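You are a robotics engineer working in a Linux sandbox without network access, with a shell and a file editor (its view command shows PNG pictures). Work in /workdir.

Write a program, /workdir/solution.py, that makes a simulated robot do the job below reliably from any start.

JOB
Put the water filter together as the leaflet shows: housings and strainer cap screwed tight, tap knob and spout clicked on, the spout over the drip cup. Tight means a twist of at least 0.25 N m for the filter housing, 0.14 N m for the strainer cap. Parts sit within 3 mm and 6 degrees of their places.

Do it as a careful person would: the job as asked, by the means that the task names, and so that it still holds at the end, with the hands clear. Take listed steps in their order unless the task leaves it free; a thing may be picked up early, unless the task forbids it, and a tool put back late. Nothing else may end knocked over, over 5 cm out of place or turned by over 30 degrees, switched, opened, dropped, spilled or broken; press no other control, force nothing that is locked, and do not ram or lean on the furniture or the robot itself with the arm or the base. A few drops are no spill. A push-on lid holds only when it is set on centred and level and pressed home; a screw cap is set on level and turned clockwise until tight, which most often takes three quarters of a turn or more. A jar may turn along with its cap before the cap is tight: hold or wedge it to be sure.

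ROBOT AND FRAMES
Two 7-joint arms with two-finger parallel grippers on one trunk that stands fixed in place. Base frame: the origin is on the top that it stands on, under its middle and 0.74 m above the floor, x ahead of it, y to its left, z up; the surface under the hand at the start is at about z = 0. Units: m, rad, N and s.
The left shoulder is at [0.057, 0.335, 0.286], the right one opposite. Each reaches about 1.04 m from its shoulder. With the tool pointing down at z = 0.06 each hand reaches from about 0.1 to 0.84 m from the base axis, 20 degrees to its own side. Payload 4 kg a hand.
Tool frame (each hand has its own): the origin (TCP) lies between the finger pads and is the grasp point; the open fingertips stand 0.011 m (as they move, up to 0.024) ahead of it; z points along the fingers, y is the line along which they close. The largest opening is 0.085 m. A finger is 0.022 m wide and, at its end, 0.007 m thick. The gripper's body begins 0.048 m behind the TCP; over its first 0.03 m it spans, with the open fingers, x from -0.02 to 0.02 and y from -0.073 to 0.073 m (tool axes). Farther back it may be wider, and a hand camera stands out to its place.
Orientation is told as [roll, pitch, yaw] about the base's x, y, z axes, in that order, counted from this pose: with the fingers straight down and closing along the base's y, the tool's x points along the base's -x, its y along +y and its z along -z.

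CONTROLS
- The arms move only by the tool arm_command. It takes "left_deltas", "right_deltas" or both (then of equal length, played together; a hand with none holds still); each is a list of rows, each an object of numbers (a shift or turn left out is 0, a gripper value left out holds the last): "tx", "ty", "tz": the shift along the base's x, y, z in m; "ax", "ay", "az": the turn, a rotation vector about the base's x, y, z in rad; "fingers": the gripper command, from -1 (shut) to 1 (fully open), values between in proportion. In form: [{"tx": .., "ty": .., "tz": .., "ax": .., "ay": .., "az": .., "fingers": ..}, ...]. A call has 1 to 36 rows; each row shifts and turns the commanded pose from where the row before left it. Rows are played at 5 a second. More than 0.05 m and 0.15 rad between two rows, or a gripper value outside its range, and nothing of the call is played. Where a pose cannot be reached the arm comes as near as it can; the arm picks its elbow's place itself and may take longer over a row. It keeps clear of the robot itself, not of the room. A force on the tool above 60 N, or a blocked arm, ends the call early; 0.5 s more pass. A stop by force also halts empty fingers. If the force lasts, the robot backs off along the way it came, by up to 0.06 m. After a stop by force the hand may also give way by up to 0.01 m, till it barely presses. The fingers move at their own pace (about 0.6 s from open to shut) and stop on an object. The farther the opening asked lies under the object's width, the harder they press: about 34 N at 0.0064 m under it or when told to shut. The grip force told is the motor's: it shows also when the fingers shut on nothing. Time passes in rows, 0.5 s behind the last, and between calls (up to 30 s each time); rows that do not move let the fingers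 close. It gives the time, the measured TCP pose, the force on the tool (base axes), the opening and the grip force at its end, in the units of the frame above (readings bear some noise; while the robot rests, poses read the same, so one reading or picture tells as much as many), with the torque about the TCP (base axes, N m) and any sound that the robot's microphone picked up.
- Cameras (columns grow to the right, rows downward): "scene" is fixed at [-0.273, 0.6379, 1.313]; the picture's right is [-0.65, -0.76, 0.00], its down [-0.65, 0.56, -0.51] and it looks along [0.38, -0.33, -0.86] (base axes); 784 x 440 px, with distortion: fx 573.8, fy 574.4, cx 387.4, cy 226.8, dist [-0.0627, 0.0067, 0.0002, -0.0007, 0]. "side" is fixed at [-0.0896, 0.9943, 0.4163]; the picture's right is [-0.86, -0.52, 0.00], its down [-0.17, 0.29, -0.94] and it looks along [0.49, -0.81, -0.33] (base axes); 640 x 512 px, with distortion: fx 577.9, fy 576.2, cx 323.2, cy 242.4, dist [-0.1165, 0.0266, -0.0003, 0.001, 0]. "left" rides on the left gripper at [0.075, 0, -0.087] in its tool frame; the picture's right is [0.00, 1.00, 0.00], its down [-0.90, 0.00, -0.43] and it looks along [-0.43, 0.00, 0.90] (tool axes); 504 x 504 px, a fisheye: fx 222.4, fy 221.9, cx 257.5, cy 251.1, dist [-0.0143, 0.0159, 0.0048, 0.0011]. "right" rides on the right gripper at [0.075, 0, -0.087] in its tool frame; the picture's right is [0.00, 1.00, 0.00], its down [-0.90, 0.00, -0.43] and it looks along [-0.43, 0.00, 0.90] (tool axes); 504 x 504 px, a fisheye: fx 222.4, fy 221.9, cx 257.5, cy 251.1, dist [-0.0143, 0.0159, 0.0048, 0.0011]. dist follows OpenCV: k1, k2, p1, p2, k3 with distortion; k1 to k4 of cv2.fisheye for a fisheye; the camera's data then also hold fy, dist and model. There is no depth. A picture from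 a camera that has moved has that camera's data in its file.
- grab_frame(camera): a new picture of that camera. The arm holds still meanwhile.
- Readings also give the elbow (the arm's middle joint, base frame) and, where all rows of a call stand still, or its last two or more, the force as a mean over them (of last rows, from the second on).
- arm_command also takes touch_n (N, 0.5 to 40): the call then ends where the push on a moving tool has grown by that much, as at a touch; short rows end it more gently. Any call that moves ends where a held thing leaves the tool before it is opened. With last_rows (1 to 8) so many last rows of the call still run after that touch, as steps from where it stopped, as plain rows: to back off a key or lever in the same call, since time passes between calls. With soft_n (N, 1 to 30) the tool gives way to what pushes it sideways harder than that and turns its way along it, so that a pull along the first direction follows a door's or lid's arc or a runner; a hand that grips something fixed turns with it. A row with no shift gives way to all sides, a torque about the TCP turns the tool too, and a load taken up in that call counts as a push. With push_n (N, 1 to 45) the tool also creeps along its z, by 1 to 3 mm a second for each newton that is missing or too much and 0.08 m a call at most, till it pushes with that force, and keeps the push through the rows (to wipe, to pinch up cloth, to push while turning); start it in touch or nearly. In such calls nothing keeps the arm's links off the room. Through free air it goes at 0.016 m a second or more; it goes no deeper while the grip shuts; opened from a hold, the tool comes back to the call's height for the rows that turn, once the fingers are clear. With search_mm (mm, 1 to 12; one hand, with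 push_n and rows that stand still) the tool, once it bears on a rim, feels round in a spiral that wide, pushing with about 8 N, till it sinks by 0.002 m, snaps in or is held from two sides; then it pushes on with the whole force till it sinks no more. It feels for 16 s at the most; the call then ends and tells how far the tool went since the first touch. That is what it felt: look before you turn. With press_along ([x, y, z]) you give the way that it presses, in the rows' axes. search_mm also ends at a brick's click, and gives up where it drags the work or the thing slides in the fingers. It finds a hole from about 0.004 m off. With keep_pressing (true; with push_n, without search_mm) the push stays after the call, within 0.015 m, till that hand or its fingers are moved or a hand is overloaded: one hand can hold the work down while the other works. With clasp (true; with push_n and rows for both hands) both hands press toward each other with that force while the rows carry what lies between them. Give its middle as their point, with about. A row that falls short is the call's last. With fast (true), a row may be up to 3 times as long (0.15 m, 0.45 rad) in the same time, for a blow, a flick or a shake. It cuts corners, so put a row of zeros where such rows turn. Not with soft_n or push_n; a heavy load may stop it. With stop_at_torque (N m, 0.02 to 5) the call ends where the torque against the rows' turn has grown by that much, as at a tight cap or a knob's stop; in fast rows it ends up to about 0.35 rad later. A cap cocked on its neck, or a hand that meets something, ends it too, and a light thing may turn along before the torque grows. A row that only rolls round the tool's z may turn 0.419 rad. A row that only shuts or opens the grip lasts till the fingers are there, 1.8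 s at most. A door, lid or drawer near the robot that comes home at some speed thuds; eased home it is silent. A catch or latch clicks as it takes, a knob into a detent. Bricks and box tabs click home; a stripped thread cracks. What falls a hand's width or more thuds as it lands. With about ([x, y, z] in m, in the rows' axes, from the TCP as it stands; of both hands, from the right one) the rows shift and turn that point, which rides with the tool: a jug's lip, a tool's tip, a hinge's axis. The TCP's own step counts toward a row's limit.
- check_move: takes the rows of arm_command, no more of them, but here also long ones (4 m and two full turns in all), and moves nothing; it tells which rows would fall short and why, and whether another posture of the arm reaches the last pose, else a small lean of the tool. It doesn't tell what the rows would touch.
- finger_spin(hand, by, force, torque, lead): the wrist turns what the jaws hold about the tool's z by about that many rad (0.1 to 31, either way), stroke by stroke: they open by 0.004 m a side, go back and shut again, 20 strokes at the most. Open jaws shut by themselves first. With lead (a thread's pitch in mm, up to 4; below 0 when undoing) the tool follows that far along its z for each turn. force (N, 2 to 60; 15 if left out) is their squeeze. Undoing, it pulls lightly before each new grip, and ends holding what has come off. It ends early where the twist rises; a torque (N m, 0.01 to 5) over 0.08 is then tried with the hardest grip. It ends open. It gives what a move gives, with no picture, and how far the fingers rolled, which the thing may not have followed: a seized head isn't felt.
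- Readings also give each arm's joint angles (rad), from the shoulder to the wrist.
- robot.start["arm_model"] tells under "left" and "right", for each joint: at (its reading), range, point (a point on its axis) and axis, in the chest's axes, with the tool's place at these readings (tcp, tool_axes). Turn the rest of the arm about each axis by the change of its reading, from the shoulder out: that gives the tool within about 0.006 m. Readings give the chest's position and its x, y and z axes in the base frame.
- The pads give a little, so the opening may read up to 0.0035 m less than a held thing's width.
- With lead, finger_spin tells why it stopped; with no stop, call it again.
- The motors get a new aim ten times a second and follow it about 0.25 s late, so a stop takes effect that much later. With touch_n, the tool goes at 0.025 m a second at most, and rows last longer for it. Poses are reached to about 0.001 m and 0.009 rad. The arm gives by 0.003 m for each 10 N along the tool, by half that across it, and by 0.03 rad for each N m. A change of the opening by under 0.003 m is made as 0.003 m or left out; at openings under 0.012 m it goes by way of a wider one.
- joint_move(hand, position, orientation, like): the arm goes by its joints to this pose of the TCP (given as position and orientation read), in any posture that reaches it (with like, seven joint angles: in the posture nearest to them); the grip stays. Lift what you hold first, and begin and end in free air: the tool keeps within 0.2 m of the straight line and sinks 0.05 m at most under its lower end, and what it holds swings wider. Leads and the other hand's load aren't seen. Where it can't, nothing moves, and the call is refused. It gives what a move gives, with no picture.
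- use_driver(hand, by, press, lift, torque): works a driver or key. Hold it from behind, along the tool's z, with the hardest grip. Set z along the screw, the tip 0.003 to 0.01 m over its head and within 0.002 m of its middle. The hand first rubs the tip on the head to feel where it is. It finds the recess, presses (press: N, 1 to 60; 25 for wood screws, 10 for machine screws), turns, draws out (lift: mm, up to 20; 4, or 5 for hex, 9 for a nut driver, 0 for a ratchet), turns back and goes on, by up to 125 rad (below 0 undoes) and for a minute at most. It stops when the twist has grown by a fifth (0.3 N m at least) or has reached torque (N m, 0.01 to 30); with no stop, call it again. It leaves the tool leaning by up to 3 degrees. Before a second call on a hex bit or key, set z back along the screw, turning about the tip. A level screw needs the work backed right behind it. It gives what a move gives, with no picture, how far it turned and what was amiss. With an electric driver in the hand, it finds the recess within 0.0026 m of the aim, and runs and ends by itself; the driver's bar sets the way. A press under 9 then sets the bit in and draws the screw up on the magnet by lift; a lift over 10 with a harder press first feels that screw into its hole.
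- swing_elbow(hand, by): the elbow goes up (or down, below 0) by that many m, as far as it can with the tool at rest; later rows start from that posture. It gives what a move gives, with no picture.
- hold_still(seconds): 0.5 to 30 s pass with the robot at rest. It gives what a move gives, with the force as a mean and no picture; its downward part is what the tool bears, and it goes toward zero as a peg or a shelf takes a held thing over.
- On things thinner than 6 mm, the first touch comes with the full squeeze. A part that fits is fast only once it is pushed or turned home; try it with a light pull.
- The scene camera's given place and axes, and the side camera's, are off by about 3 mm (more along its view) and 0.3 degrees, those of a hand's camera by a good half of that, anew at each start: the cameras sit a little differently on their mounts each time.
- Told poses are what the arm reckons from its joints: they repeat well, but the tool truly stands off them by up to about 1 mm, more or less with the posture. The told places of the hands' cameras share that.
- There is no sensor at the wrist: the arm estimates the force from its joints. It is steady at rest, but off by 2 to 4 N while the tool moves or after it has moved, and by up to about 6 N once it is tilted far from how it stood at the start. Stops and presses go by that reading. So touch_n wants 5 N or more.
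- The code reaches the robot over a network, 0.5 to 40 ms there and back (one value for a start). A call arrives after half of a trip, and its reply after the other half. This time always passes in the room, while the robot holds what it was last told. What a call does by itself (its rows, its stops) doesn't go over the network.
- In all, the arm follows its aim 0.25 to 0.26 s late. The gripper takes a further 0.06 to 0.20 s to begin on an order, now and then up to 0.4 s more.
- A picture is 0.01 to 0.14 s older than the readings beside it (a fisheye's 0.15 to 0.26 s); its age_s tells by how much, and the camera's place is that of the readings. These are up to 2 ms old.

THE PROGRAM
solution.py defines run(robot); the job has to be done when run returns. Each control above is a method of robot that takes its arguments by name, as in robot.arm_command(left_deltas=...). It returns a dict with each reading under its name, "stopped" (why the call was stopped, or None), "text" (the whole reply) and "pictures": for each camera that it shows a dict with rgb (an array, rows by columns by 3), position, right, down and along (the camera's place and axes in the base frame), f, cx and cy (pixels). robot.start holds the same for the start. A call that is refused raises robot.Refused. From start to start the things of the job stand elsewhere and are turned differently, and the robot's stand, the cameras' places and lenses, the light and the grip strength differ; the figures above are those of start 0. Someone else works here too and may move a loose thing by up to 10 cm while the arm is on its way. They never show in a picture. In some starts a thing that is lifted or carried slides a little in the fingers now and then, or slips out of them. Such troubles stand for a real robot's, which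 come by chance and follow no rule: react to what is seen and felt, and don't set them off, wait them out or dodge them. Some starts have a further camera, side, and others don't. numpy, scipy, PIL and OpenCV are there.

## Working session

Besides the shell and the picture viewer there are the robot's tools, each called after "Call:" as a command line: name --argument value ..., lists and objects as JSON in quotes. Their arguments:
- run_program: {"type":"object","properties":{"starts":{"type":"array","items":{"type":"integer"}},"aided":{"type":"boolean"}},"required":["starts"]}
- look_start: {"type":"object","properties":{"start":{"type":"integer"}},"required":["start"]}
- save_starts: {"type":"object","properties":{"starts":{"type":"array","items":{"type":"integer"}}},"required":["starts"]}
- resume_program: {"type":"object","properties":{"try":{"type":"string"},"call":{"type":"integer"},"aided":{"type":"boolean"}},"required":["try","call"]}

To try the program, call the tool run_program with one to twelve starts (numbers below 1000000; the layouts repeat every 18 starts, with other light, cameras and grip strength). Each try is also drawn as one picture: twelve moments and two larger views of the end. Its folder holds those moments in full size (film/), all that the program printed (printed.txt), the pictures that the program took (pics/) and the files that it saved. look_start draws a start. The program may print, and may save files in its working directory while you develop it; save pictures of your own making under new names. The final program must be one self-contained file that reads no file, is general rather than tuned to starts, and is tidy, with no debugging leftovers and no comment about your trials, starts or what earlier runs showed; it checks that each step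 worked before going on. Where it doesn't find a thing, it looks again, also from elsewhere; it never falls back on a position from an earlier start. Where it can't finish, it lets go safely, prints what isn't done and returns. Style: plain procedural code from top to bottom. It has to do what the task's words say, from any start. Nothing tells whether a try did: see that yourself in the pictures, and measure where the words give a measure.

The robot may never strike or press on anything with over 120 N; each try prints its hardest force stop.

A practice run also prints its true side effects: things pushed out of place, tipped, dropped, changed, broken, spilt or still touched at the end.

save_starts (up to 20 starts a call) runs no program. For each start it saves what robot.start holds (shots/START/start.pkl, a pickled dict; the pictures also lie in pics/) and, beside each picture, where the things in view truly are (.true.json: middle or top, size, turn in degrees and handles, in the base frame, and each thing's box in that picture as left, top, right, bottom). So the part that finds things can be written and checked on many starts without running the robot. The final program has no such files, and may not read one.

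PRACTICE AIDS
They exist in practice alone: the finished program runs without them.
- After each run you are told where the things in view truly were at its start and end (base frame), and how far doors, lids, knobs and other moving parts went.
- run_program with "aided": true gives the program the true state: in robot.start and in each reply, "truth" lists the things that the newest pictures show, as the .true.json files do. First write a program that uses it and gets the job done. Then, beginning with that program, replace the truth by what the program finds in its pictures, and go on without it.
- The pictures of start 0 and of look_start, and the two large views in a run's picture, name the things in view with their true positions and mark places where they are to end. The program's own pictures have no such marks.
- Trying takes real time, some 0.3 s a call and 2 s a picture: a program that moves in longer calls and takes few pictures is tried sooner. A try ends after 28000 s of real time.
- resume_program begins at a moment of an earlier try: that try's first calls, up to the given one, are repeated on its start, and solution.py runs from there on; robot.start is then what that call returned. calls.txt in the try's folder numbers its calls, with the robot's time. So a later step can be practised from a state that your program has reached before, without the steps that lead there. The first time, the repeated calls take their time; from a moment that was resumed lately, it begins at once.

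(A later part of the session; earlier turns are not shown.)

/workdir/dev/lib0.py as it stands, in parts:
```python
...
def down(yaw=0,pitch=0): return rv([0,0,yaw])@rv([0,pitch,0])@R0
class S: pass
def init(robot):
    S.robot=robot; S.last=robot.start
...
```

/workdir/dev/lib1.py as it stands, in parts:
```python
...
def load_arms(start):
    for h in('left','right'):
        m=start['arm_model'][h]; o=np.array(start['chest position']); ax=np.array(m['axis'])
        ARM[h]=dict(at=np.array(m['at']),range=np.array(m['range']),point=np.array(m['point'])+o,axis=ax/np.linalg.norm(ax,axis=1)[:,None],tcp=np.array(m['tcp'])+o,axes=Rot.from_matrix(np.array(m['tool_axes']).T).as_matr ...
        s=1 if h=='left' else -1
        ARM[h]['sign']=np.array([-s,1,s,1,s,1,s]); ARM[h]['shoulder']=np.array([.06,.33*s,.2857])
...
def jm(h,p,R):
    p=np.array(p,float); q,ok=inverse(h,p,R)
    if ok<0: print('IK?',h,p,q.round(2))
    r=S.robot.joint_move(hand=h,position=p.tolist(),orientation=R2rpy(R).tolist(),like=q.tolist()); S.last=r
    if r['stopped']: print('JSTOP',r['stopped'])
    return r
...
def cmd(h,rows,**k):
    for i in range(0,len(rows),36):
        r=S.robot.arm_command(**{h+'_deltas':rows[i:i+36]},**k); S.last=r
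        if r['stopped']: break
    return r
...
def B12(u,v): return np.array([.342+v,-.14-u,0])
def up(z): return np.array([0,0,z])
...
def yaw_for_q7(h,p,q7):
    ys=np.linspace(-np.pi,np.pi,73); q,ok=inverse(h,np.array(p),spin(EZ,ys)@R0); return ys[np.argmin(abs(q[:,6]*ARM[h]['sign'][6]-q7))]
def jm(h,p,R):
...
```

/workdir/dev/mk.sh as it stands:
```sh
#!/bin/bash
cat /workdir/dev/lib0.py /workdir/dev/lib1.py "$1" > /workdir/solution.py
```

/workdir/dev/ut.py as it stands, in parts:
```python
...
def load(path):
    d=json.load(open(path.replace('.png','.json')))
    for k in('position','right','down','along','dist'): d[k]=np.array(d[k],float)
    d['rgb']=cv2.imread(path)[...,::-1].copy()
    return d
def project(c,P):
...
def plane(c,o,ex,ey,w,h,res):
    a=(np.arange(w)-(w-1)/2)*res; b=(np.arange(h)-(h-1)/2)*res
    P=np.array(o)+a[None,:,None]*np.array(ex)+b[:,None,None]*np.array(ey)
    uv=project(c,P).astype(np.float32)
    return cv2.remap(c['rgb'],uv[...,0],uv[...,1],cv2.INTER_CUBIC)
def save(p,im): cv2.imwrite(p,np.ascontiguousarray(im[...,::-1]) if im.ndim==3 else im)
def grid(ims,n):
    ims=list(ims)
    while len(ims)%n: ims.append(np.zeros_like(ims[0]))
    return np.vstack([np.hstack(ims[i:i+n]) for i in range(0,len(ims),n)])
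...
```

```bash
cd /workdir; python3 - <<'E'
import sys,pickle; sys.path.insert(0,'/workdir/dev')
o=pickle.load(open('/workdir/runs/016_start12/e.pkl','rb'))
for a in o['s']:
    r=a[1]; print(r['time'],r['left_position'],r['left_orientation'],r['left_mean force'],r['left_torque'],r['left_joint angles'])
E
sed -n '58,75p' runs/016_start12/calls.txt | cut -c1-260
```

```text
114.1 [0.377, -0.0197, 0.1565] [0.002, 0.004, -2.442] [2.58, 0.42, 0.32] [0.02, -0.06, 0.04] [0.846, 0.534, 0.019, 1.653, -0.009, 0.953, -1.524]
124.2 [0.3759, -0.02, 0.155] [0.004, -0.002, -2.443] [0.33, -0.55, 0.61] [-0.14, 0.0, 0.01] [0.463, 0.614, -0.579, 1.641, 0.382, 0.998, -1.866]
134.6 [0.3757, -0.0208, 0.1536] [0.0, 0.0, -2.448] [0.78, 0.29, 0.96] [-0.11, -0.08, 0.08] [0.216, 0.827, -1.107, 1.628, 0.787, 1.194, -2.197]
145.5 [0.3747, -0.0216, 0.153] [0.007, 0.003, -2.44] [1.0, -1.54, 1.44] [-0.17, -0.29, 0.02] [0.213, 0.836, -1.124, 1.637, 0.808, 1.196, -2.227]
157.5 [0.3725, -0.0233, 0.1512] [0.005, 0.002, -2.445] [2.4, -2.87, 0.89] [-0.25, -0.22, -0.06] [0.202, 0.867, -1.173, 1.637, 0.848, 1.223, -2.257]
168.6 [0.369, -0.0248, 0.1497] [0.0, 0.01, -2.449] [-3.39, 2.78, 0.96] [-0.12, -0.34, -0.05] [0.206, 0.895, -1.211, 1.639, 0.887, 1.255, -2.295]
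180.0 [0.3712, -0.0263, 0.148] [0.002, 0.012, -2.452] [-1.45, 0.9, 1.71] [-0.73, -0.49, 0.02] [0.199, 0.923, -1.246, 1.632, 0.922, 1.283, -2.313]
203.4 [0.3768, -0.0216, 0.1488] [0.005, 0.002, -2.44] [1.9, -2.63, 1.96] [-0.79, -0.53, -0.13] [0.175, 0.929, -1.257, 1.634, 0.922, 1.279, -2.307]
208.2 [0.3768, -0.0224, 0.1483] [0.007, -0.002, -3.027] [4.85, -7.71, 1.79] [-0.88, -0.33, 0.32] [0.152, 1.007, -1.367, 1.63, 1.005, 1.361, -1.778]
211.5 [0.3771, -0.0224, 0.1483] [0.009, -0.001, -3.086] [4.24, -7.26, 1.3] [0.49, -0.13, 0.57] [0.15, 1.011, -1.374, 1.63, 1.012, 1.365, -1.723]
216.9 [0.3774, -0.023, 0.1486] [0.009, 0.004, 3.077] [5.02, -7.65, 0.31] [0.42, -0.18, 0.48] [0.15, 1.019, -1.388, 1.632, 1.026, 1.375, -1.613]
222.3 [0.3779, -0.0234, 0.1486] [0.012, 0.007, 2.958] [4.51, -8.81, -0.25] [0.32, -0.37, 0.62] [0.145, 1.038, -1.414, 1.634, 1.047, 1.391, -1.508]
228.1 [0.3786, -0.0235, 0.1487] [0.005, 0.005, 2.843] [7.01, -9.79, 0.45] [-0.54, -0.2, 0.46] [0.147, 1.056, -1.435, 1.627, 1.063, 1.419, -1.401]
230.6 [0.3786, -0.0235, 0.1487] [0.004, 0.005, 2.843] [-0.28, -0.41, 0.4] [0.0, -0.09, 0.06] [0.148, 1.056, -1.433, 1.625, 1.061, 1.419, -1.4]
58 117.8 s arm_command
59 122.3 s arm_command
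60 123.2 s arm_command
61 124.2 s hold_still
62 124.2 s grab_frame
63 127.1 s arm_command
64 128.0 s arm_command
65 132.5 s arm_command
66 133.6 s arm_command
67 134.6 s hold_still
68 134.6 s grab_frame
69 137.7 s arm_command
70 139.0 s arm_command
71 143.6 s arm_command
72 144.4 s arm_command
73 145.5 s hold_still
74 145.5 s grab_frame
75 148.6 s arm_command
```

```bash
cd /workdir
cat > dev/e13.py <<'E'
def pr(tag,h):
    r=S.last; print(tag,r['time'],r[h+'_position'],r[h+'_orientation'],np.round(r[h+'_joint angles'],2).tolist(),r['stopped'] or '')
def main(robot):
    init(robot); load_arms(robot.start); h=S.h='left'; jm('right',[.3,-.45,.4],down(-2))
    s=B12(-.12,.0335)+up(.16); y=yaw_for_q7(h,s,-1.5); jm(h,s,down(y)); pr('start',h)
    for k in range(3):
        cmd(h,[dict(az=-.4)]*7); pr('fw',h); cmd(h,[dict(az=.4)]*7); pr('bw',h)
    jm(h,s,down(y)); pr('start',h)
    for k in range(2):
        cmd(h,[dict(az=-.4,tz=-.0002)]*7); pr('fwz',h); cmd(h,[dict(az=.4)]*7); pr('bw',h)
    jm(h,s,down(y)); pr('start',h)
    for k in range(2):
        cmd(h,[dict(az=-.14)]*20); pr('fws',h); cmd(h,[dict(az=.14)]*20); pr('bws',h)
    y=yaw_for_q7(h,s,-2.6); jm(h,s,down(y)); pr('start',h)
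    for k in range(2):
        cmd(h,[dict(az=-.4)]*13); pr('fwl',h); cmd(h,[dict(az=.4)]*13); pr('bwl',h)
    jm(h,s,down(y)); pr('start',h)
    for k in range(2):
        jm(h,s,down(y-5.2)); pr('jfw',h); jm(h,s,down(y)); pr('jbw',h)
    y=yaw_for_q7(h,s,-.5); jm(h,s,down(y)); pr('start',h)
    S.last=robot.finger_spin(hand=h,by=6,force=30,lead=3); pr('spin',h); print(S.last['strokes'])
E
dev/mk.sh dev/e13.py
```

```text
(no output)
```

Call:
run_program --starts '[12]' --aided true

```text
start 12: the program ran to its end; ended at 163 s after 31 calls; force stops 0; side effects: none; picture: runs/017_start12/film.png
truly, at the start (base frame, m): water filter base middle [0.342, -0.14, 0.029], turned -90.0 degrees; sealing ring middle [0.25, 0.26, 0.015], turned -90.0 degrees; sediment cartridge middle [0.321, 0.172, 0.052], turned -88.0 degrees; sealing ring middle [0.25, 0.172, 0.015], turned -90.0 degrees; carbon cartridge middle [0.457, -0.299, 0.048], turned -178.0 degrees; sealing ring middle [0.214, -0.469, 0.015], turned -80.0 degrees; mineral cartridge middle [0.426, 0.112, 0.052], turned -31.0 degrees; mesh strainer middle [0.087, 0.104, 0.016], turned 129.0 degrees; drip cup middle [0.404, -0.435, 0.016], turned 22.0 degrees; filter housing middle [0.562, 0.169, 0.027], turned 74.0 degrees; filter housing middle [0.166, -0.057, 0.027], turned 143.0 degrees; filter housing middle [0.173, -0.298, 0.027], turned 81.0 degrees; strainer cap middle [0.115, 0.045, 0.015], turned -132.0 degrees; spout middle [0.385, -0.555, 0.071], turned -80.0 degrees; tap knob middle [0.353, -0.514, 0.015], turned 115.0 degrees; water filter leaflet middle [0.592, -0.14, 0.133], turned -90.0 degrees
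truly, at the end (base frame, m): water filter base middle [0.342, -0.14, 0.029], turned -90.0 degrees; sealing ring middle [0.25, 0.26, 0.015], turned -90.0 degrees; sediment cartridge middle [0.321, 0.172, 0.052], turned -88.0 degrees; sealing ring middle [0.25, 0.172, 0.015], turned -90.0 degrees; carbon cartridge middle [0.457, -0.299, 0.048], turned -178.0 degrees; sealing ring middle [0.214, -0.469, 0.015], turned -80.0 degrees; mineral cartridge middle [0.426, 0.112, 0.052], turned -31.0 degrees; mesh strainer middle [0.087, 0.104, 0.016], turned 129.0 degrees; drip cup middle [0.404, -0.435, 0.016], turned 22.0 degrees; filter housing middle [0.562, 0.169, 0.027], turned 74.0 degrees; filter housing middle [0.166, -0.057, 0.027], turned 143.0 degrees; filter housing middle [0.173, -0.298, 0.027], turned 81.0 degrees; strainer cap middle [0.115, 0.045, 0.015], turned -132.0 degrees; spout middle [0.385, -0.555, 0.071], turned -80.0 degrees; tap knob middle [0.353, -0.514, 0.015], turned 115.0 degrees; water filter leaflet middle [0.592, -0.14, 0.133], turned -90.0 degrees
6, -0.0195, 0.1607] [-0.002, 0.004, 1.037] [0.16, 0.92, -1.28, 1.62, 0.91, 1.31, 0.51] 
bw 30.9 [0.3755, -0.0196, 0.1603] [-0.002, -0.004, -2.438] [1.35, 0.63, 0.82, 1.67, -0.51, 1.08, -1.08] 
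start 33.6 [0.3757, -0.02, 0.16] [-0.002, 0.002, -2.443] [0.84, 0.53, 0.01, 1.65, -0.0, 0.97, -1.53] 
fwz 36.4 [0.3758, -0.0191, 0.1584] [-0.002, 0.0, 1.035] [0.16, 0.92, -1.28, 1.62, 0.92, 1.31, 0.51] 
bw 38.8 [0.3753, -0.0196, 0.1582] [0.001, -0.003, -2.438] [1.35, 0.63, 0.82, 1.67, -0.52, 1.06, -1.07] 
fwz 41.4 [0.3756, -0.0197, 0.1571] [-0.004, 0.0, 1.037] [0.16, 0.92, -1.28, 1.63, 0.92, 1.3, 0.5] 
bw 43.9 [0.3761, -0.02, 0.1571] [0.005, 0.0, -2.44] [1.35, 0.63, 0.82, 1.68, -0.52, 1.06, -1.07] 
start 46.7 [0.3757, -0.0198, 0.16] [-0.002, 0.003, -2.442] [0.84, 0.53, 0.01, 1.65, -0.0, 0.97, -1.53] 
fws 51.2 [0.3762, -0.02, 0.1607] [0.003, -0.002, 1.037] [0.4, 0.64, -0.7, 1.62, 0.46, 1.05, 0.87] 
bws 55.7 [0.3756, -0.0202, 0.1603] [-0.004, -0.004, -2.442] [0.85, 0.53, 0.02, 1.64, -0.02, 0.97, -1.52] 
fws 60.2 [0.3751, -0.0201, 0.1602] [0.002, -0.004, 1.04] [0.39, 0.65, -0.71, 1.63, 0.47, 1.05, 0.86] 
bws 64.7 [0.3752, -0.0203, 0.16] [0.003, -0.002, -2.442] [0.86, 0.53, 0.04, 1.65, -0.02, 0.96, -1.52] 
start 68.4 [0.3756, -0.0204, 0.1595] [0.005, 0.0, -1.401] [0.87, 0.53, 0.05, 1.65, -0.02, 0.96, -2.56] 
fwl 73.5 [0.3754, -0.0194, 0.1596] [-0.005, 0.0, -0.314] [0.14, 1.03, -1.44, 1.62, 1.03, 1.43, 1.77] 
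bwl 78.0 [0.3752, -0.0199, 0.1598] [0.007, 0.0, -1.395] [1.59, 0.95, 1.45, 1.68, -0.96, 1.4, -1.75] 
fwl 82.4 [0.3759, -0.0196, 0.1603] [-0.007, -0.002, -0.314] [0.14, 1.02, -1.42, 1.62, 1.02, 1.41, 1.78] 
bwl 86.9 [0.3751, -0.0207, 0.1604] [0.003, 0.003, -1.395] [1.57, 0.89, 1.36, 1.67, -0.89, 1.34, -1.8] 
split 2
start 91.7 [0.3754, -0.0199, 0.1599] [0.0, 0.0, -1.396] [0.85, 0.53, 0.03, 1.65, -0.02, 0.96, -2.56] 
jfw 107.2 [0.3754, -0.0201, 0.1604] [-0.004, -0.002, -0.316] [0.79, 0.53, -0.06, 1.65, 0.03, 0.96, 2.59] 
jbw 122.7 [0.3753, -0.0205, 0.16] [0.004, 0.0, -1.396] [0.87, 0.53, 0.05, 1.65, -0.03, 0.96, -2.56] 
jfw 138.2 [0.3758, -0.0197, 0.1603] [-0.002, -0.002, -0.316] [0.79, 0.53, -0.06, 1.65, 0.04, 0.96, 2.59] 
jbw 153.7 [0.3757, -0.0204, 0.1597] [0.002, -0.001, -1.396] [0.87, 0.53, 0.05, 1.65, -0.03, 0.96, -2.55] 
start 160.3 [0.3757, -0.0202, 0.16] [0.003, -0.004, 2.794] [0.81, 0.53, -0.03, 1.64, 0.01, 0.97, -0.5] 
spin 162.9 [0.3754, -0.0205, 0.1599] [-0.003, 0.0, 2.794] [0.82, 0.53, -0.03, 1.64, 0.02, 0.97, -0.51] the jaws are shut, and hold nothing
0
```

```bash
cd /workdir
cat > dev/sv.py <<'E'
import sys,pickle,glob,json; sys.path.insert(0,'/workdir/dev')
from ut import *
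def survey(k):
    return pickle.load(open(glob.glob('/workdir/runs/01[23]_start%d/e.pkl'%k)[0],'rb'))['survey']
def truth(k):
    T={}
    for a in survey(k):
        for t in a[2]: T[(t['name'],round(t['centre'][0],2),round(t['centre'][1],2))]=t
    return list(T.values())
E
python3 - <<'E'
import sys; sys.path.insert(0,'/workdir/dev')
from sv import *
ims=[]
for k in range(18):
    S=survey(k); st=[]
    xs=np.arange(.85,-.15,-.003); ys=np.arange(.85,-.95,-.003)
    P=np.stack(np.broadcast_arrays(xs[:,None],ys[None],0.01),-1)
    for c,_,_ in S:
        uv=project(c,P).astype(np.float32); im=cv2.remap(c['rgb'],uv[...,0],uv[...,1],cv2.INTER_LINEAR).astype(np.float32)
        d=P-c['position']; cosv=-d[...,2]/np.linalg.norm(d,axis=-1)
        ok=(np.hypot(uv[...,0]-252,uv[...,1]-252)<245)&((uv[...,1]<265)|((uv[...,1]<300)&(abs(uv[...,0]-257)>30)))
        st.append((im,ok*cosv**12))
    W=np.array([s[1] for s in st]); I=np.array([s[0] for s in st]); b=W.argmax(0)
    im=np.take_along_axis(I,b[None,...,None],0)[0]*(W.max(0)>0)[...,None]
    im=im.astype(np.uint8).copy(); cv2.putText(im,str(k),(5,20),0,.7,(255,0,0),2); ims.append(im)
save('/workdir/dev/a.png',grid(ims[:9],3)); save('/workdir/dev/b.png',grid(ims[9:],3))
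E
```

```text
(no output)
```

View /workdir/dev/a.png

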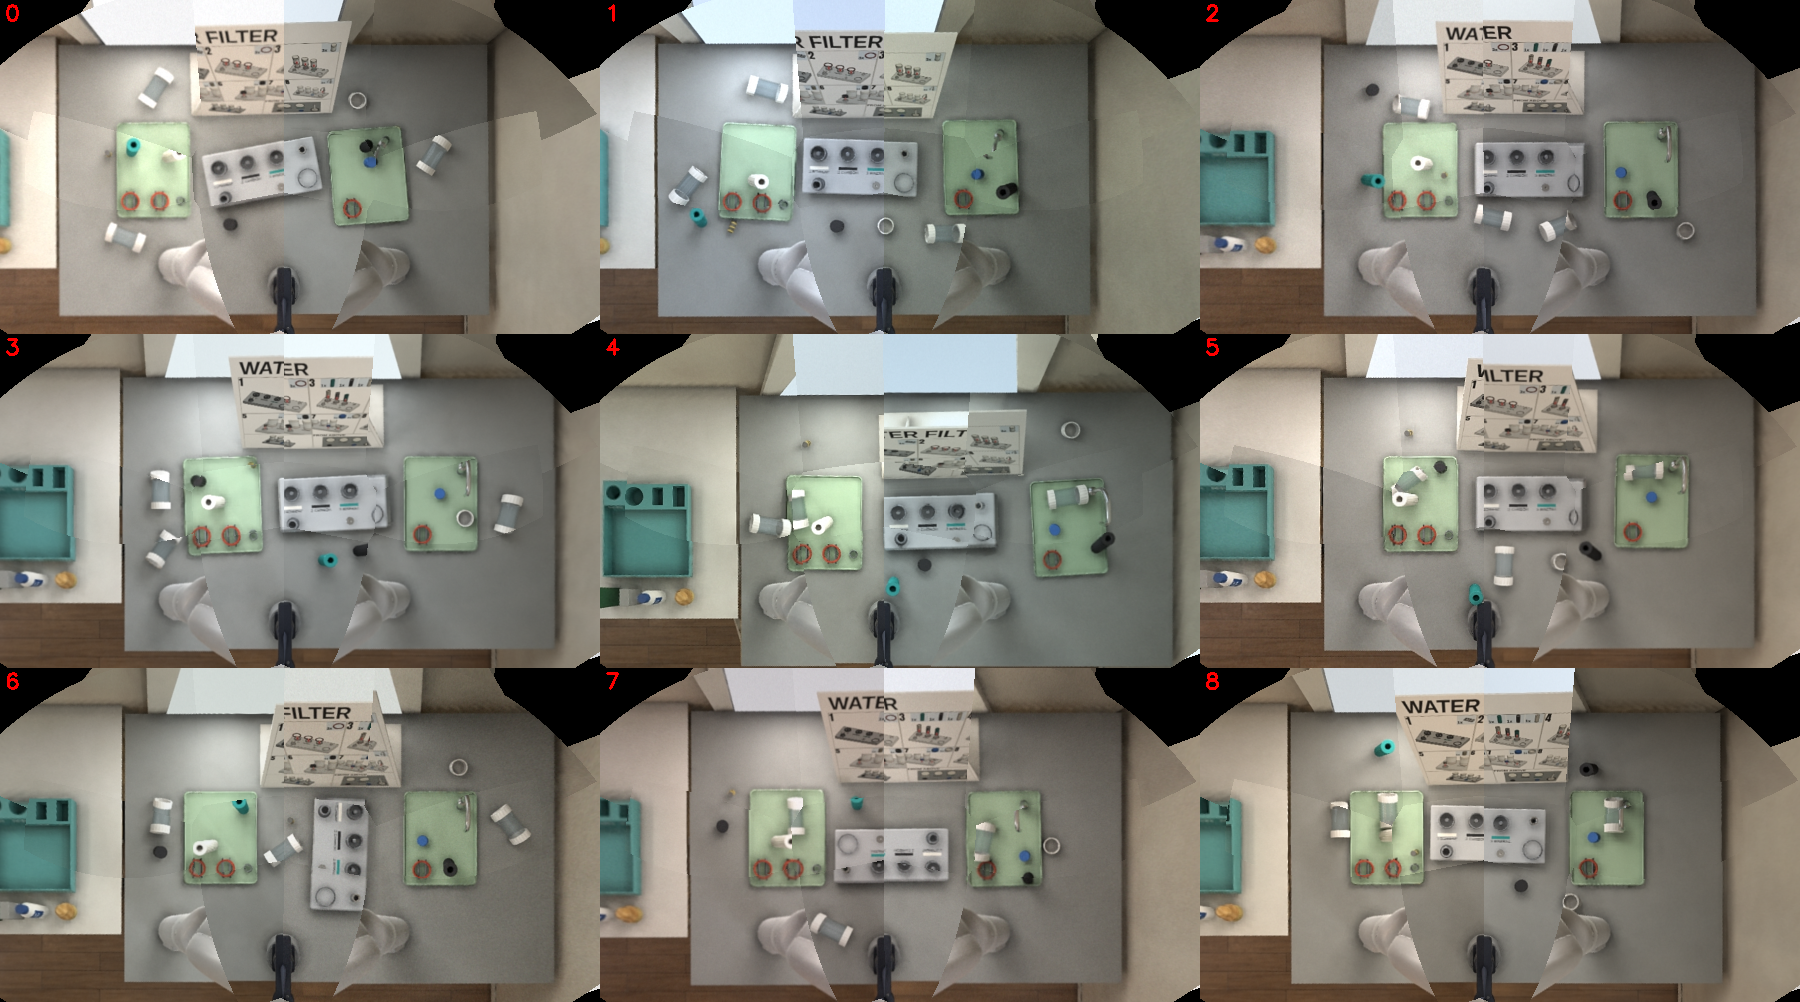

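View /workdir/dev/b.png

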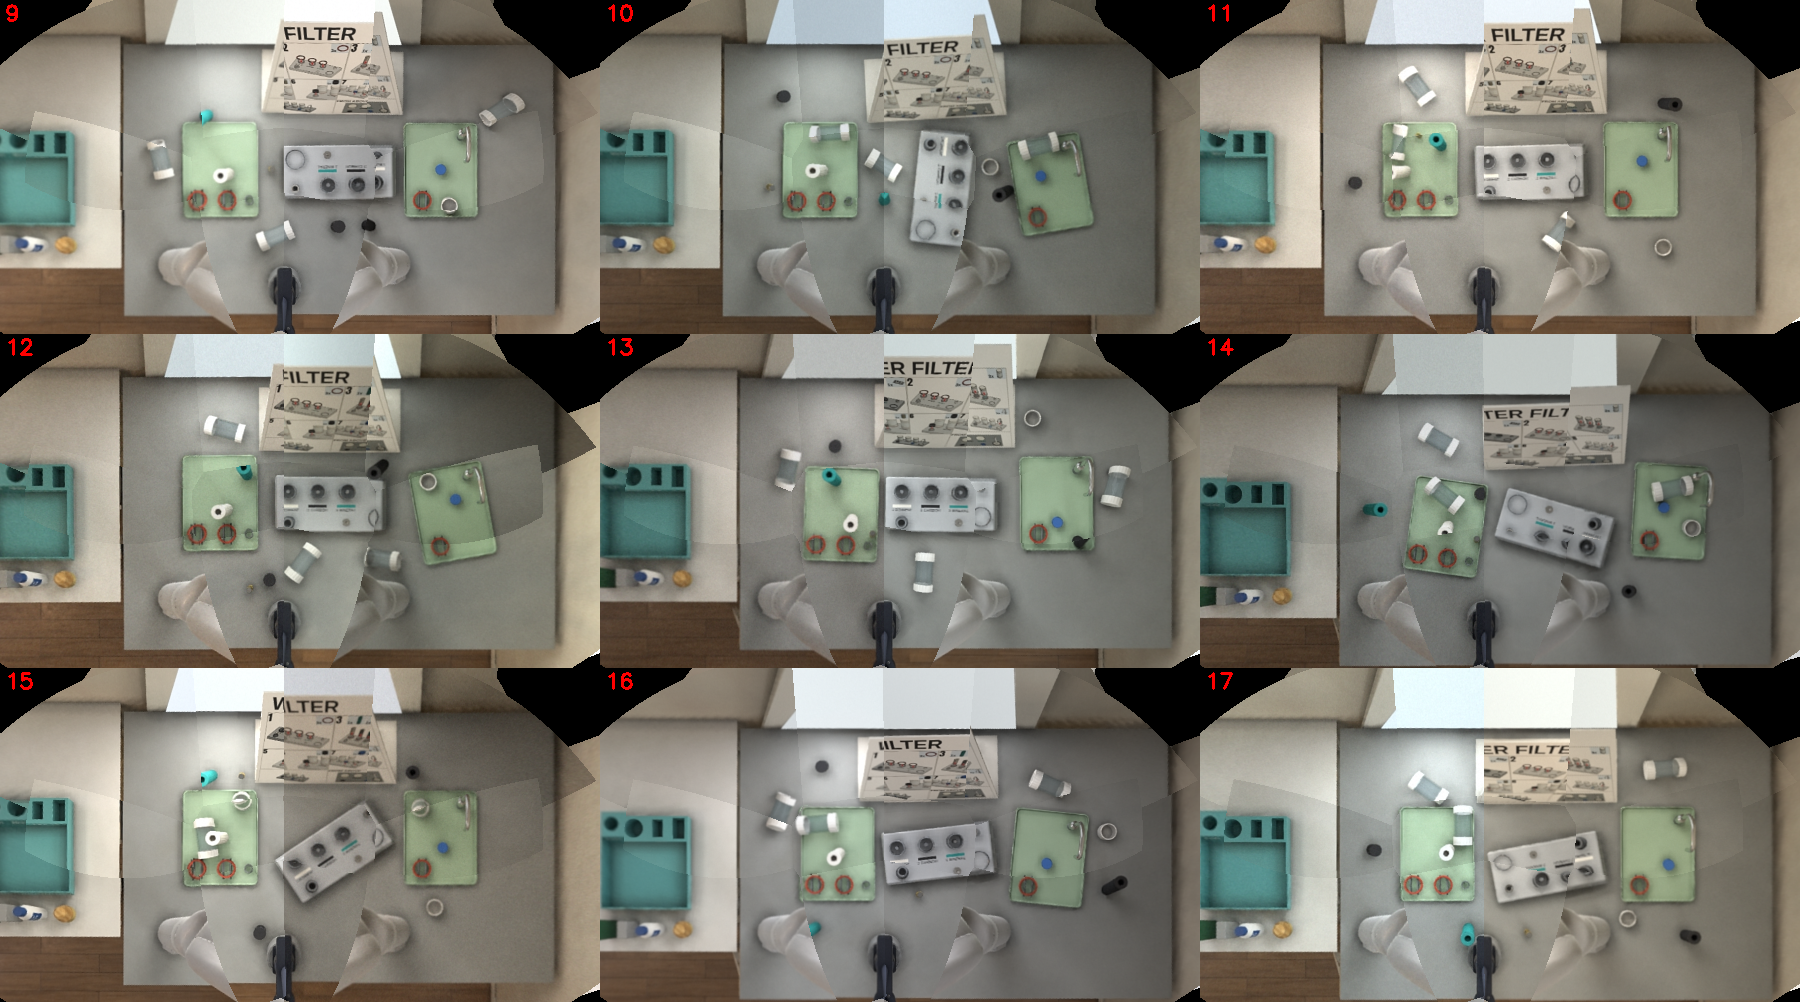

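```bash
cd /workdir; cat > dev/crop.py <<'E'
import sys; sys.path.insert(0,'/workdir/dev')
from sv import *
def crops(k,name,n=4,size=.075,px=150):
    out=[]
    for t in truth(k):
        if name not in t['name']: continue
        V=[]
        for c,_,_ in survey(k):
            uv=project(c,t['centre']); d=np.array(t['centre'])-c['position']; D=np.linalg.norm(d)
            if np.hypot(*(uv-252))<230 and (uv[1]<255 or (uv[1]<290 and abs(uv[0]-257)>40)): V.append((D,c,d/D))
        V.sort(key=lambda v:v[0])
        for i in range(n):
            if i>=len(V): out.append(np.zeros((px,px,3),np.uint8)); continue
            D,c,d=V[i]; ex=np.cross(d,[0,0,1]); ex/=np.linalg.norm(ex); ey=np.cross(d,ex)
            im=plane(c,t['centre'],ex,ey,px,px,2*size/px).copy()
            if i==0: cv2.putText(im,str(k),(2,12),0,.45,(255,0,0))
            out.append(im)
    return out
if __name__=='__main__':
    ims=[]
    for a in sys.argv[1:]:
        k,name=a.split(':'); ims+=crops(int(k),name,size=.075 if name in('housing','spout','sedi','carbon','mineral') else .04)
    save('/workdir/dev/a.png',grid(ims,12))
E
python3 dev/crop.py 15:housing 0:housing 8:housing 1:mesh 0:mesh 17:mesh 12:mesh 16:mesh 13:mesh 8:cup 5:cup 17:cup 14:cap 15:cap 8:sedi 14:carbon 16:mineral 17:mineral
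```

```text
(no output)
```

View /workdir/dev/a.png

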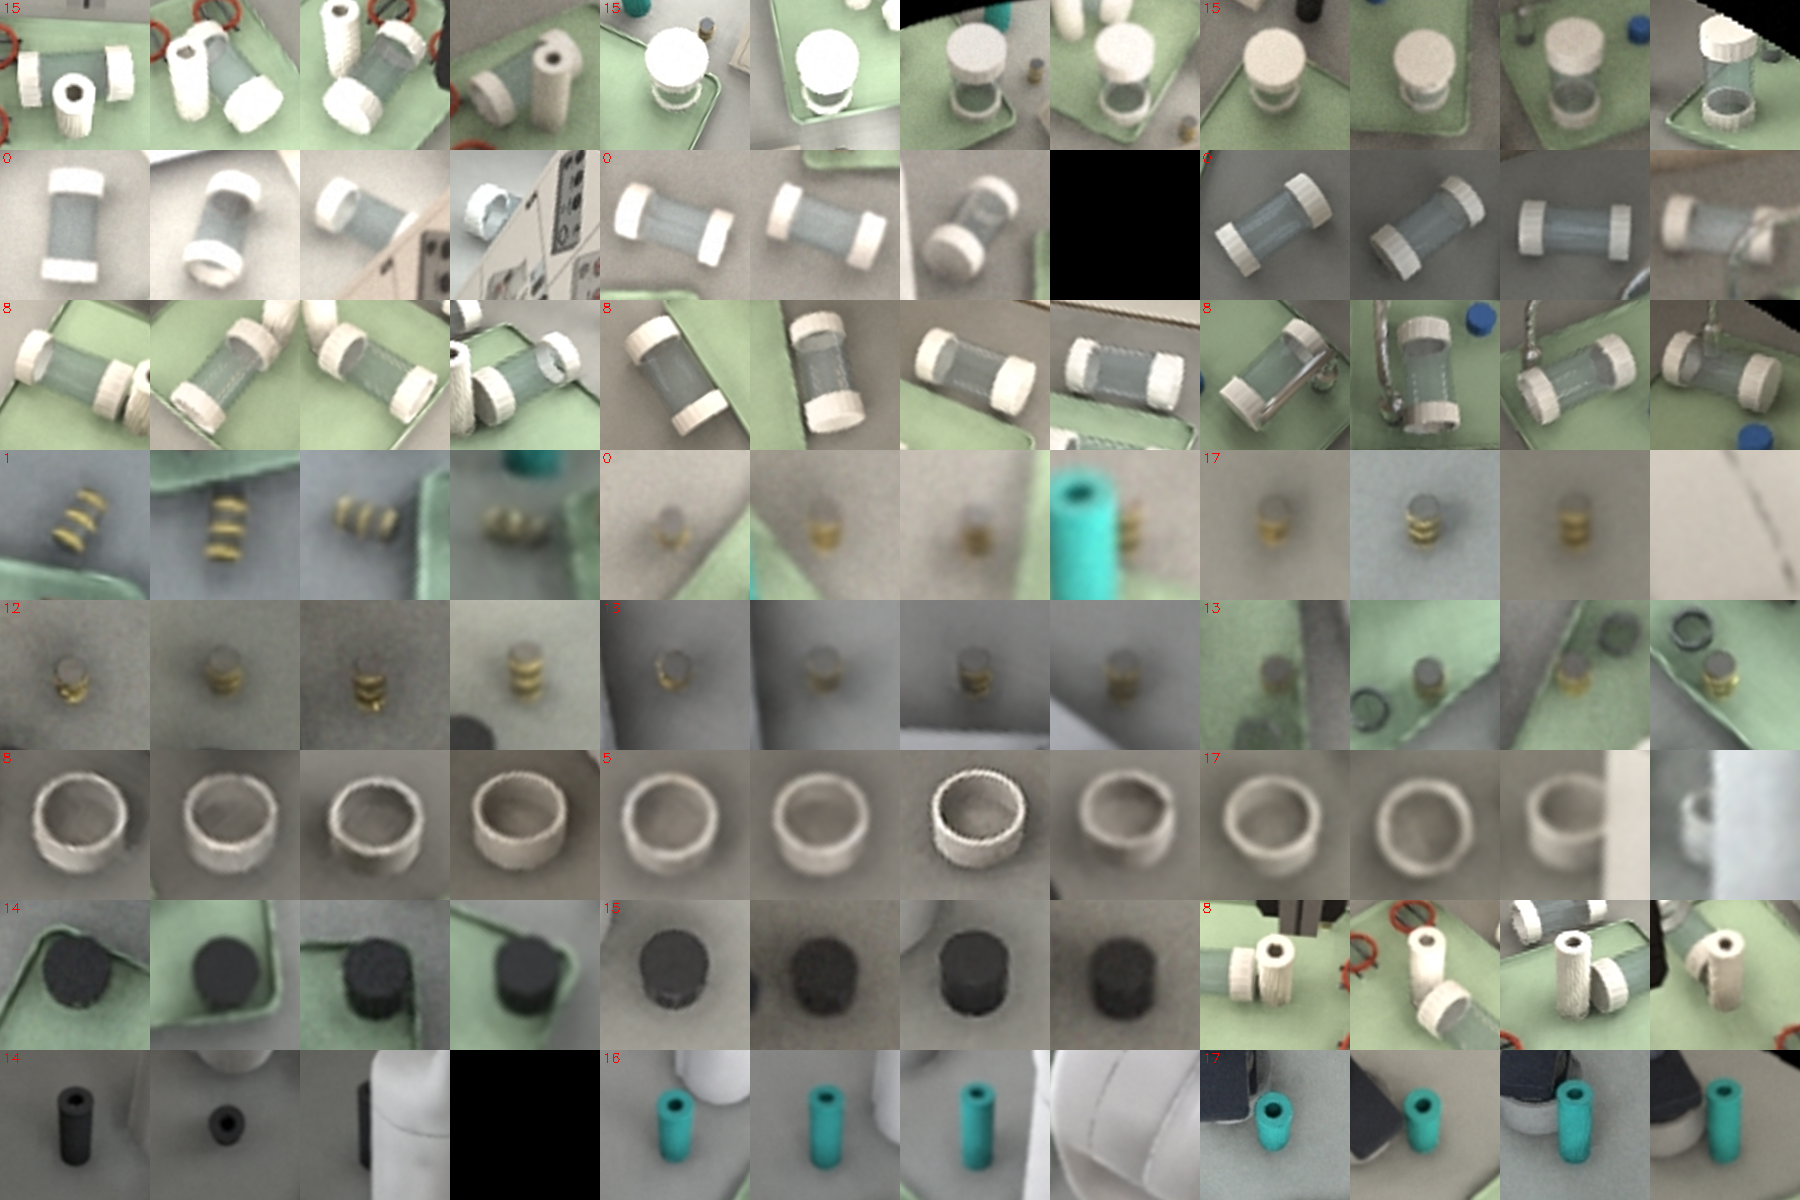

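```bash
cd /workdir; python3 - <<'E'
import pickle,numpy as np
s=pickle.load(open('shots/12/start.pkl','rb'))
for h in('left','right'): print(h,np.round(s['arm_model'][h]['range'],2).tolist()); print(np.round(s['arm_model'][h]['point'],3).tolist())
print([k for k in s])
import sys; sys.path.insert(0,'dev')
from sv import *
for k in range(18):
    print(k,[(t['name'][:5],t['centre'],t['size'],t['yaw']) for t in truth(k) if 'tray' in t['name']], set(t['name'] for t in truth(k))-set(['carbon cartridge','drip cup','filter housing','mesh strainer','mineral cartridge','sealing ring','sediment cartridge','spout','strainer cap','tap knob','water filter base','water filter leaflet','cartridge tray','spout tray']))
E
cat dev/m2.py
```

```text
left [[-3.05, 3.05], [-2.2, 2.2], [-3.05, 3.05], [0.03, 2.53], [-3.05, 3.05], [-2.04, 2.04], [-3.05, 3.05]]
[[0.06, 0.33, -0.128], [0.058, 0.335, 0.0], [0.127, 0.378, 0.194], [0.197, 0.41, 0.39], [0.38, 0.314, 0.36], [0.474, 0.267, 0.345], [0.474, 0.267, 0.177]]
right [[-3.05, 3.05], [-2.2, 2.2], [-3.05, 3.05], [0.03, 2.53], [-3.05, 3.05], [-2.04, 2.04], [-3.05, 3.05]]
[[0.06, -0.33, -0.128], [0.061, -0.335, 0.0], [0.139, -0.333, 0.195], [0.214, -0.32, 0.392], [0.366, -0.182, 0.359], [0.446, -0.114, 0.342], [0.446, -0.113, 0.175]]
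['stopped', 'text', 'time', 'left_position', 'left_orientation', 'left_ft_force', 'left_torque', 'left_gripper_width', 'left_gripper_force', 'left_joint angles', 'left_elbow', 'right_position', 'right_orientation', 'right_ft_force', 'right_torque', 'right_gripper_width', 'right_gripper_force', 'right_joint angles', 'right_elbow', 'chest position', 'chest axes', 'pictures', 'arm_model']
0 [('cartr', [0.342, 0.39, 0.006], [0.22, 0.28, 0.012], -90.0), ('spout', [0.324, -0.255, 0.011], [0.22, 0.28, 0.022], -85.0)] set()
1 [('cartr', [0.336, 0.378, 0.006], [0.22, 0.28, 0.012], -93.0), ('spout', [0.35, -0.292, 0.011], [0.22, 0.28, 0.022], -89.0)] set()
2 [('cartr', [0.342, 0.19, 0.006], [0.22, 0.28, 0.012], -90.0), ('spout', [0.342, -0.47, 0.011], [0.22, 0.28, 0.022], -90.0)] set()
3 [('cartr', [0.337, 0.183, 0.006], [0.22, 0.28, 0.012], -88.0), ('spout', [0.342, -0.47, 0.011], [0.22, 0.28, 0.022], -90.0)] set()
4 [('cartr', [0.284, 0.177, 0.006], [0.22, 0.28, 0.012], -91.0), ('spout', [0.27, -0.552, 0.011], [0.22, 0.28, 0.022], -87.0)] set()
5 [('cartr', [0.342, 0.19, 0.006], [0.22, 0.28, 0.012], -90.0), ('spout', [0.349, -0.506, 0.011], [0.22, 0.28, 0.022], -91.0)] set()
6 [('cartr', [0.342, 0.19, 0.006], [0.22, 0.28, 0.012], -90.0), ('spout', [0.342, -0.47, 0.011], [0.22, 0.28, 0.022], -90.0)] set()
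7 [('cartr', [0.342, 0.29, 0.006], [0.22, 0.28, 0.012], -90.0), ('spout', [0.339, -0.361, 0.011], [0.22, 0.28, 0.022], -89.0)] set()
8 [('cartr', [0.342, 0.29, 0.006], [0.22, 0.28, 0.012], -90.0), ('spout', [0.342, -0.37, 0.011], [0.22, 0.28, 0.022], -90.0)] set()
9 [('cartr', [0.342, 0.19, 0.006], [0.22, 0.28, 0.012], -90.0), ('spout', [0.342, -0.47, 0.011], [0.22, 0.28, 0.022], -90.0)] set()
10 [('cartr', [0.342, 0.19, 0.006], [0.22, 0.28, 0.012], -90.0), ('spout', [0.299, -0.499, 0.011], [0.22, 0.28, 0.022], -80.0)] set()
11 [('cartr', [0.342, 0.19, 0.006], [0.22, 0.28, 0.012], -90.0), ('spout', [0.342, -0.47, 0.011], [0.22, 0.28, 0.022], -90.0)] set()
12 [('cartr', [0.342, 0.19, 0.006], [0.22, 0.28, 0.012], -90.0), ('spout', [0.314, -0.506, 0.011], [0.22, 0.28, 0.022], -80.0)] set()
13 [('cartr', [0.31, 0.128, 0.006], [0.22, 0.28, 0.012], -92.0), ('spout', [0.342, -0.52, 0.011], [0.22, 0.28, 0.022], -90.0)] set()
14 [('cartr', [0.275, 0.114, 0.006], [0.22, 0.28, 0.012], -98.0), ('spout', [0.318, -0.557, 0.011], [0.22, 0.28, 0.022], -93.0)] set()
15 [('cartr', [0.342, 0.19, 0.006], [0.22, 0.28, 0.012], -90.0), ('spout', [0.342, -0.47, 0.011], [0.22, 0.28, 0.022], -90.0)] set()
16 [('cartr', [0.292, 0.14, 0.006], [0.22, 0.28, 0.012], -90.0), ('spout', [0.28, -0.494, 0.011], [0.22, 0.28, 0.022], -96.0)] set()
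17 [('cartr', [0.292, 0.14, 0.006], [0.22, 0.28, 0.012], -90.0), ('spout', [0.292, -0.52, 0.011], [0.22, 0.28, 0.022], -90.0)] set()
import sys,pickle; sys.path.insert(0,'dev')
from ut import *
from lib0 import *
from scipy.optimize import least_squares
from scipy.ndimage import map_coordinates as mc, gaussian_filter as gf
C=[a[0] for a in pickle.load(open('runs/005_start12/e4.pkl','rb'))['base']]
for c in C: c['L']=gf(np.log(c['rgb'].astype(float)+12),(.6,.6,0))
def cam(c,x):
    A=np.array([c['right'],c['down'],c['along']]).T; d=dict(c); d['position']=c['position']+A@x[:3]; B=A@rv(x[3:6]); d['right'],d['down'],d['along']=B.T; return d
G=dict(top=.028,bu0=-.123,bp=.082,bv=-.0045,bw=.027,bh=.004,du=.041,dv=-.05,dr=.012,dz=.030,su=-.123,sv=.038,sz=.048,sr=.0225,si=.019,pr=.005,pz=.044,
  nu=-.123,nv=-.05,nz=.058,nr=.014,ni=.0095,cu=.131,cv=-.037,cr=.029,ci=.026,cz=.032,tu=.131,tv=.046,tz=.048,tr=.011,ti=.007)
G.update(top=.031,bu0=-.123,bp=.081,bv=-.006,bw=.0262,bh=.004,du=.039,dv=-.051,dr=.011,dz=.034,su=-.123,sv=.034,sz=.051,si=.0184,pr=.0055,pz=.044,nv=-.051,nz=.058,cu=.13,cv=-.038,cz=.036,tu=.129,tv=.043,tz=.052)
G.update(top=.0362,bu0=-.1215,bp=.08,bv=-.006,du=.039,dv=-.051,dz=.038,su=-.1215,sv=.0335,sz=.054,pz=.05,nu=-.1215,nv=-.05,cu=.1285,cz=.04,tu=.1285,tv=.0415,tz=.054)
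keys=list(G)
def circ(u,v,z,r,n=28):
    a=np.arange(n)*2*np.pi/n; N=np.c_[np.cos(a),np.sin(a),0*a]; return np.array([u,v,z])+r*N,N
def rect(u,v,z,w,h):
    t=np.linspace(-.85,.85,10); s=np.linspace(-.4,.4,4);P=[];N=[]
    for k in(1,-1):
        P+=[[u+a*w,v+k*h,z] for a in t];N+=[[0,k,0]]*10; P+=[[u+k*w,v+a*h,z] for a in s];N+=[[k,0,0]]*4
    return np.array(P),np.array(N,float)
def model(g):
    M=[(*rect(g['bu0']+i*g['bp'],g['bv'],g['top'],g['bw'],g['bh']),p) for i,p in enumerate([-1,1,1])]
    M+=[(*circ(g['du'],g['dv'],g['dz'],g['dr']),0)]
    for i in range(3):
        u=g['su']+i*g['bp']; M+=[(*circ(u,g['sv'],g['sz'],g['si']),1),(*circ(u,g['sv'],g['pz'],g['pr'],12),-1)]
    M+=[(*circ(g['nu'],g['nv'],g['nz'],g['ni']),1),(*circ(g['cu'],g['cv'],g['cz'],g['cr']),1),(*circ(g['tu'],g['tv'],g['tz'],g['ti']),1)]
    return np.vstack([m[0] for m in M]),np.vstack([m[1] for m in M]),np.concatenate([[m[2]]*len(m[0]) for m in M])
def world(P,x): return P@rv([0,0,x[8]]).T+[x[6],x[7],0]
x=np.r_[np.zeros(6),.342,-.14,np.radians(-90),list(G.values())]; x0=x.copy()
for reach in [5,4,4,3,3,2,2,2]:
    P,N,pol=model(dict(zip(keys,x[9:]))); obs=[]
    for c in C:
        k=cam(c,x); uv=project(k,world(P,x)); n=project(k,world(P+1e-4*N,x))-uv
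        T=np.cross([0,0,1],N); t=project(k,world(P+1e-4*T,x))-uv; m=np.c_[t[:,1],-t[:,0]]; m*=np.sign((m*n).sum(1))[:,None]; n=m/np.linalg.norm(m,axis=1)[:,None]
        s=np.arange(-reach,reach+.01,.1); q=uv[:,None]+s[:,None]*n[:,None]
        pr=np.stack([mc(c['L'][...,j],[q[...,1],q[...,0]],order=3) for j in range(3)],-1); pr=np.exp(pr); g=np.gradient(pr,axis=1)
        e=np.where(pol[:,None]==0,np.linalg.norm(g,axis=-1),g[...,0]*pol[:,None]); j=e.argmax(1)
        ok=(j>0)&(j<len(s)-1)&(uv[:,1]<280)&(np.hypot(uv[:,0]-257,uv[:,1]-251)<240)&(e.max(1)>.4)
        obs.append((uv+s[j,None]*n,n,ok))
    def res(x):
        P=world(model(dict(zip(keys,x[9:])))[0],x)
        return np.concatenate([((project(cam(c,x),P)-o)*n).sum(1)[ok] for c,(o,n,ok) in zip(C,obs)]+[(x-x0)[:6]/[.001,.001,.001,.001,.001,.001],(x-x0)[6:9]/[.00001,.00001,.0001],(x-x0)[9:]/np.r_[.00001,[.005]*(len(x)-10)]])
    n_=len(x); r=least_squares(lambda x:(lambda e:np.r_[np.sign(e[:-n_])*np.sqrt(.25*np.log1p(e[:-n_]**2/.25)),e[-n_:]])(res(x)),x,x_scale=.001); x=r.x
print([round(float(np.median(abs(((project(cam(c,x),world(model(dict(zip(keys,x[9:])))[0],x))-o)*n).sum(1)[ok]))),2) for c,(o,n,ok) in zip(C,obs)]);print(np.median(abs(r.fun)),x[:9].round(4),{k:round(float(v),4) for k,v in zip(keys,x[9:])})
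pickle.dump((x,keys),open('dev/basefit.pkl','wb'))

ims=[]
P=world(model(dict(zip(keys,x[9:])))[0],x)
for i in (0,11):
    k=cam(C[i],x); im=cv2.resize(k['rgb'][20:290],None,fx=3,fy=3,interpolation=cv2.INTER_CUBIC)
    for u,v in (project(k,P)-[0,20]+.5)*3-.5: cv2.circle(im,(int(u*16),int(v*16)),16,(255,0,0),-1,16,4)
    ims.append(im[100:660])
save('dev/a.png',np.vstack(ims))
```

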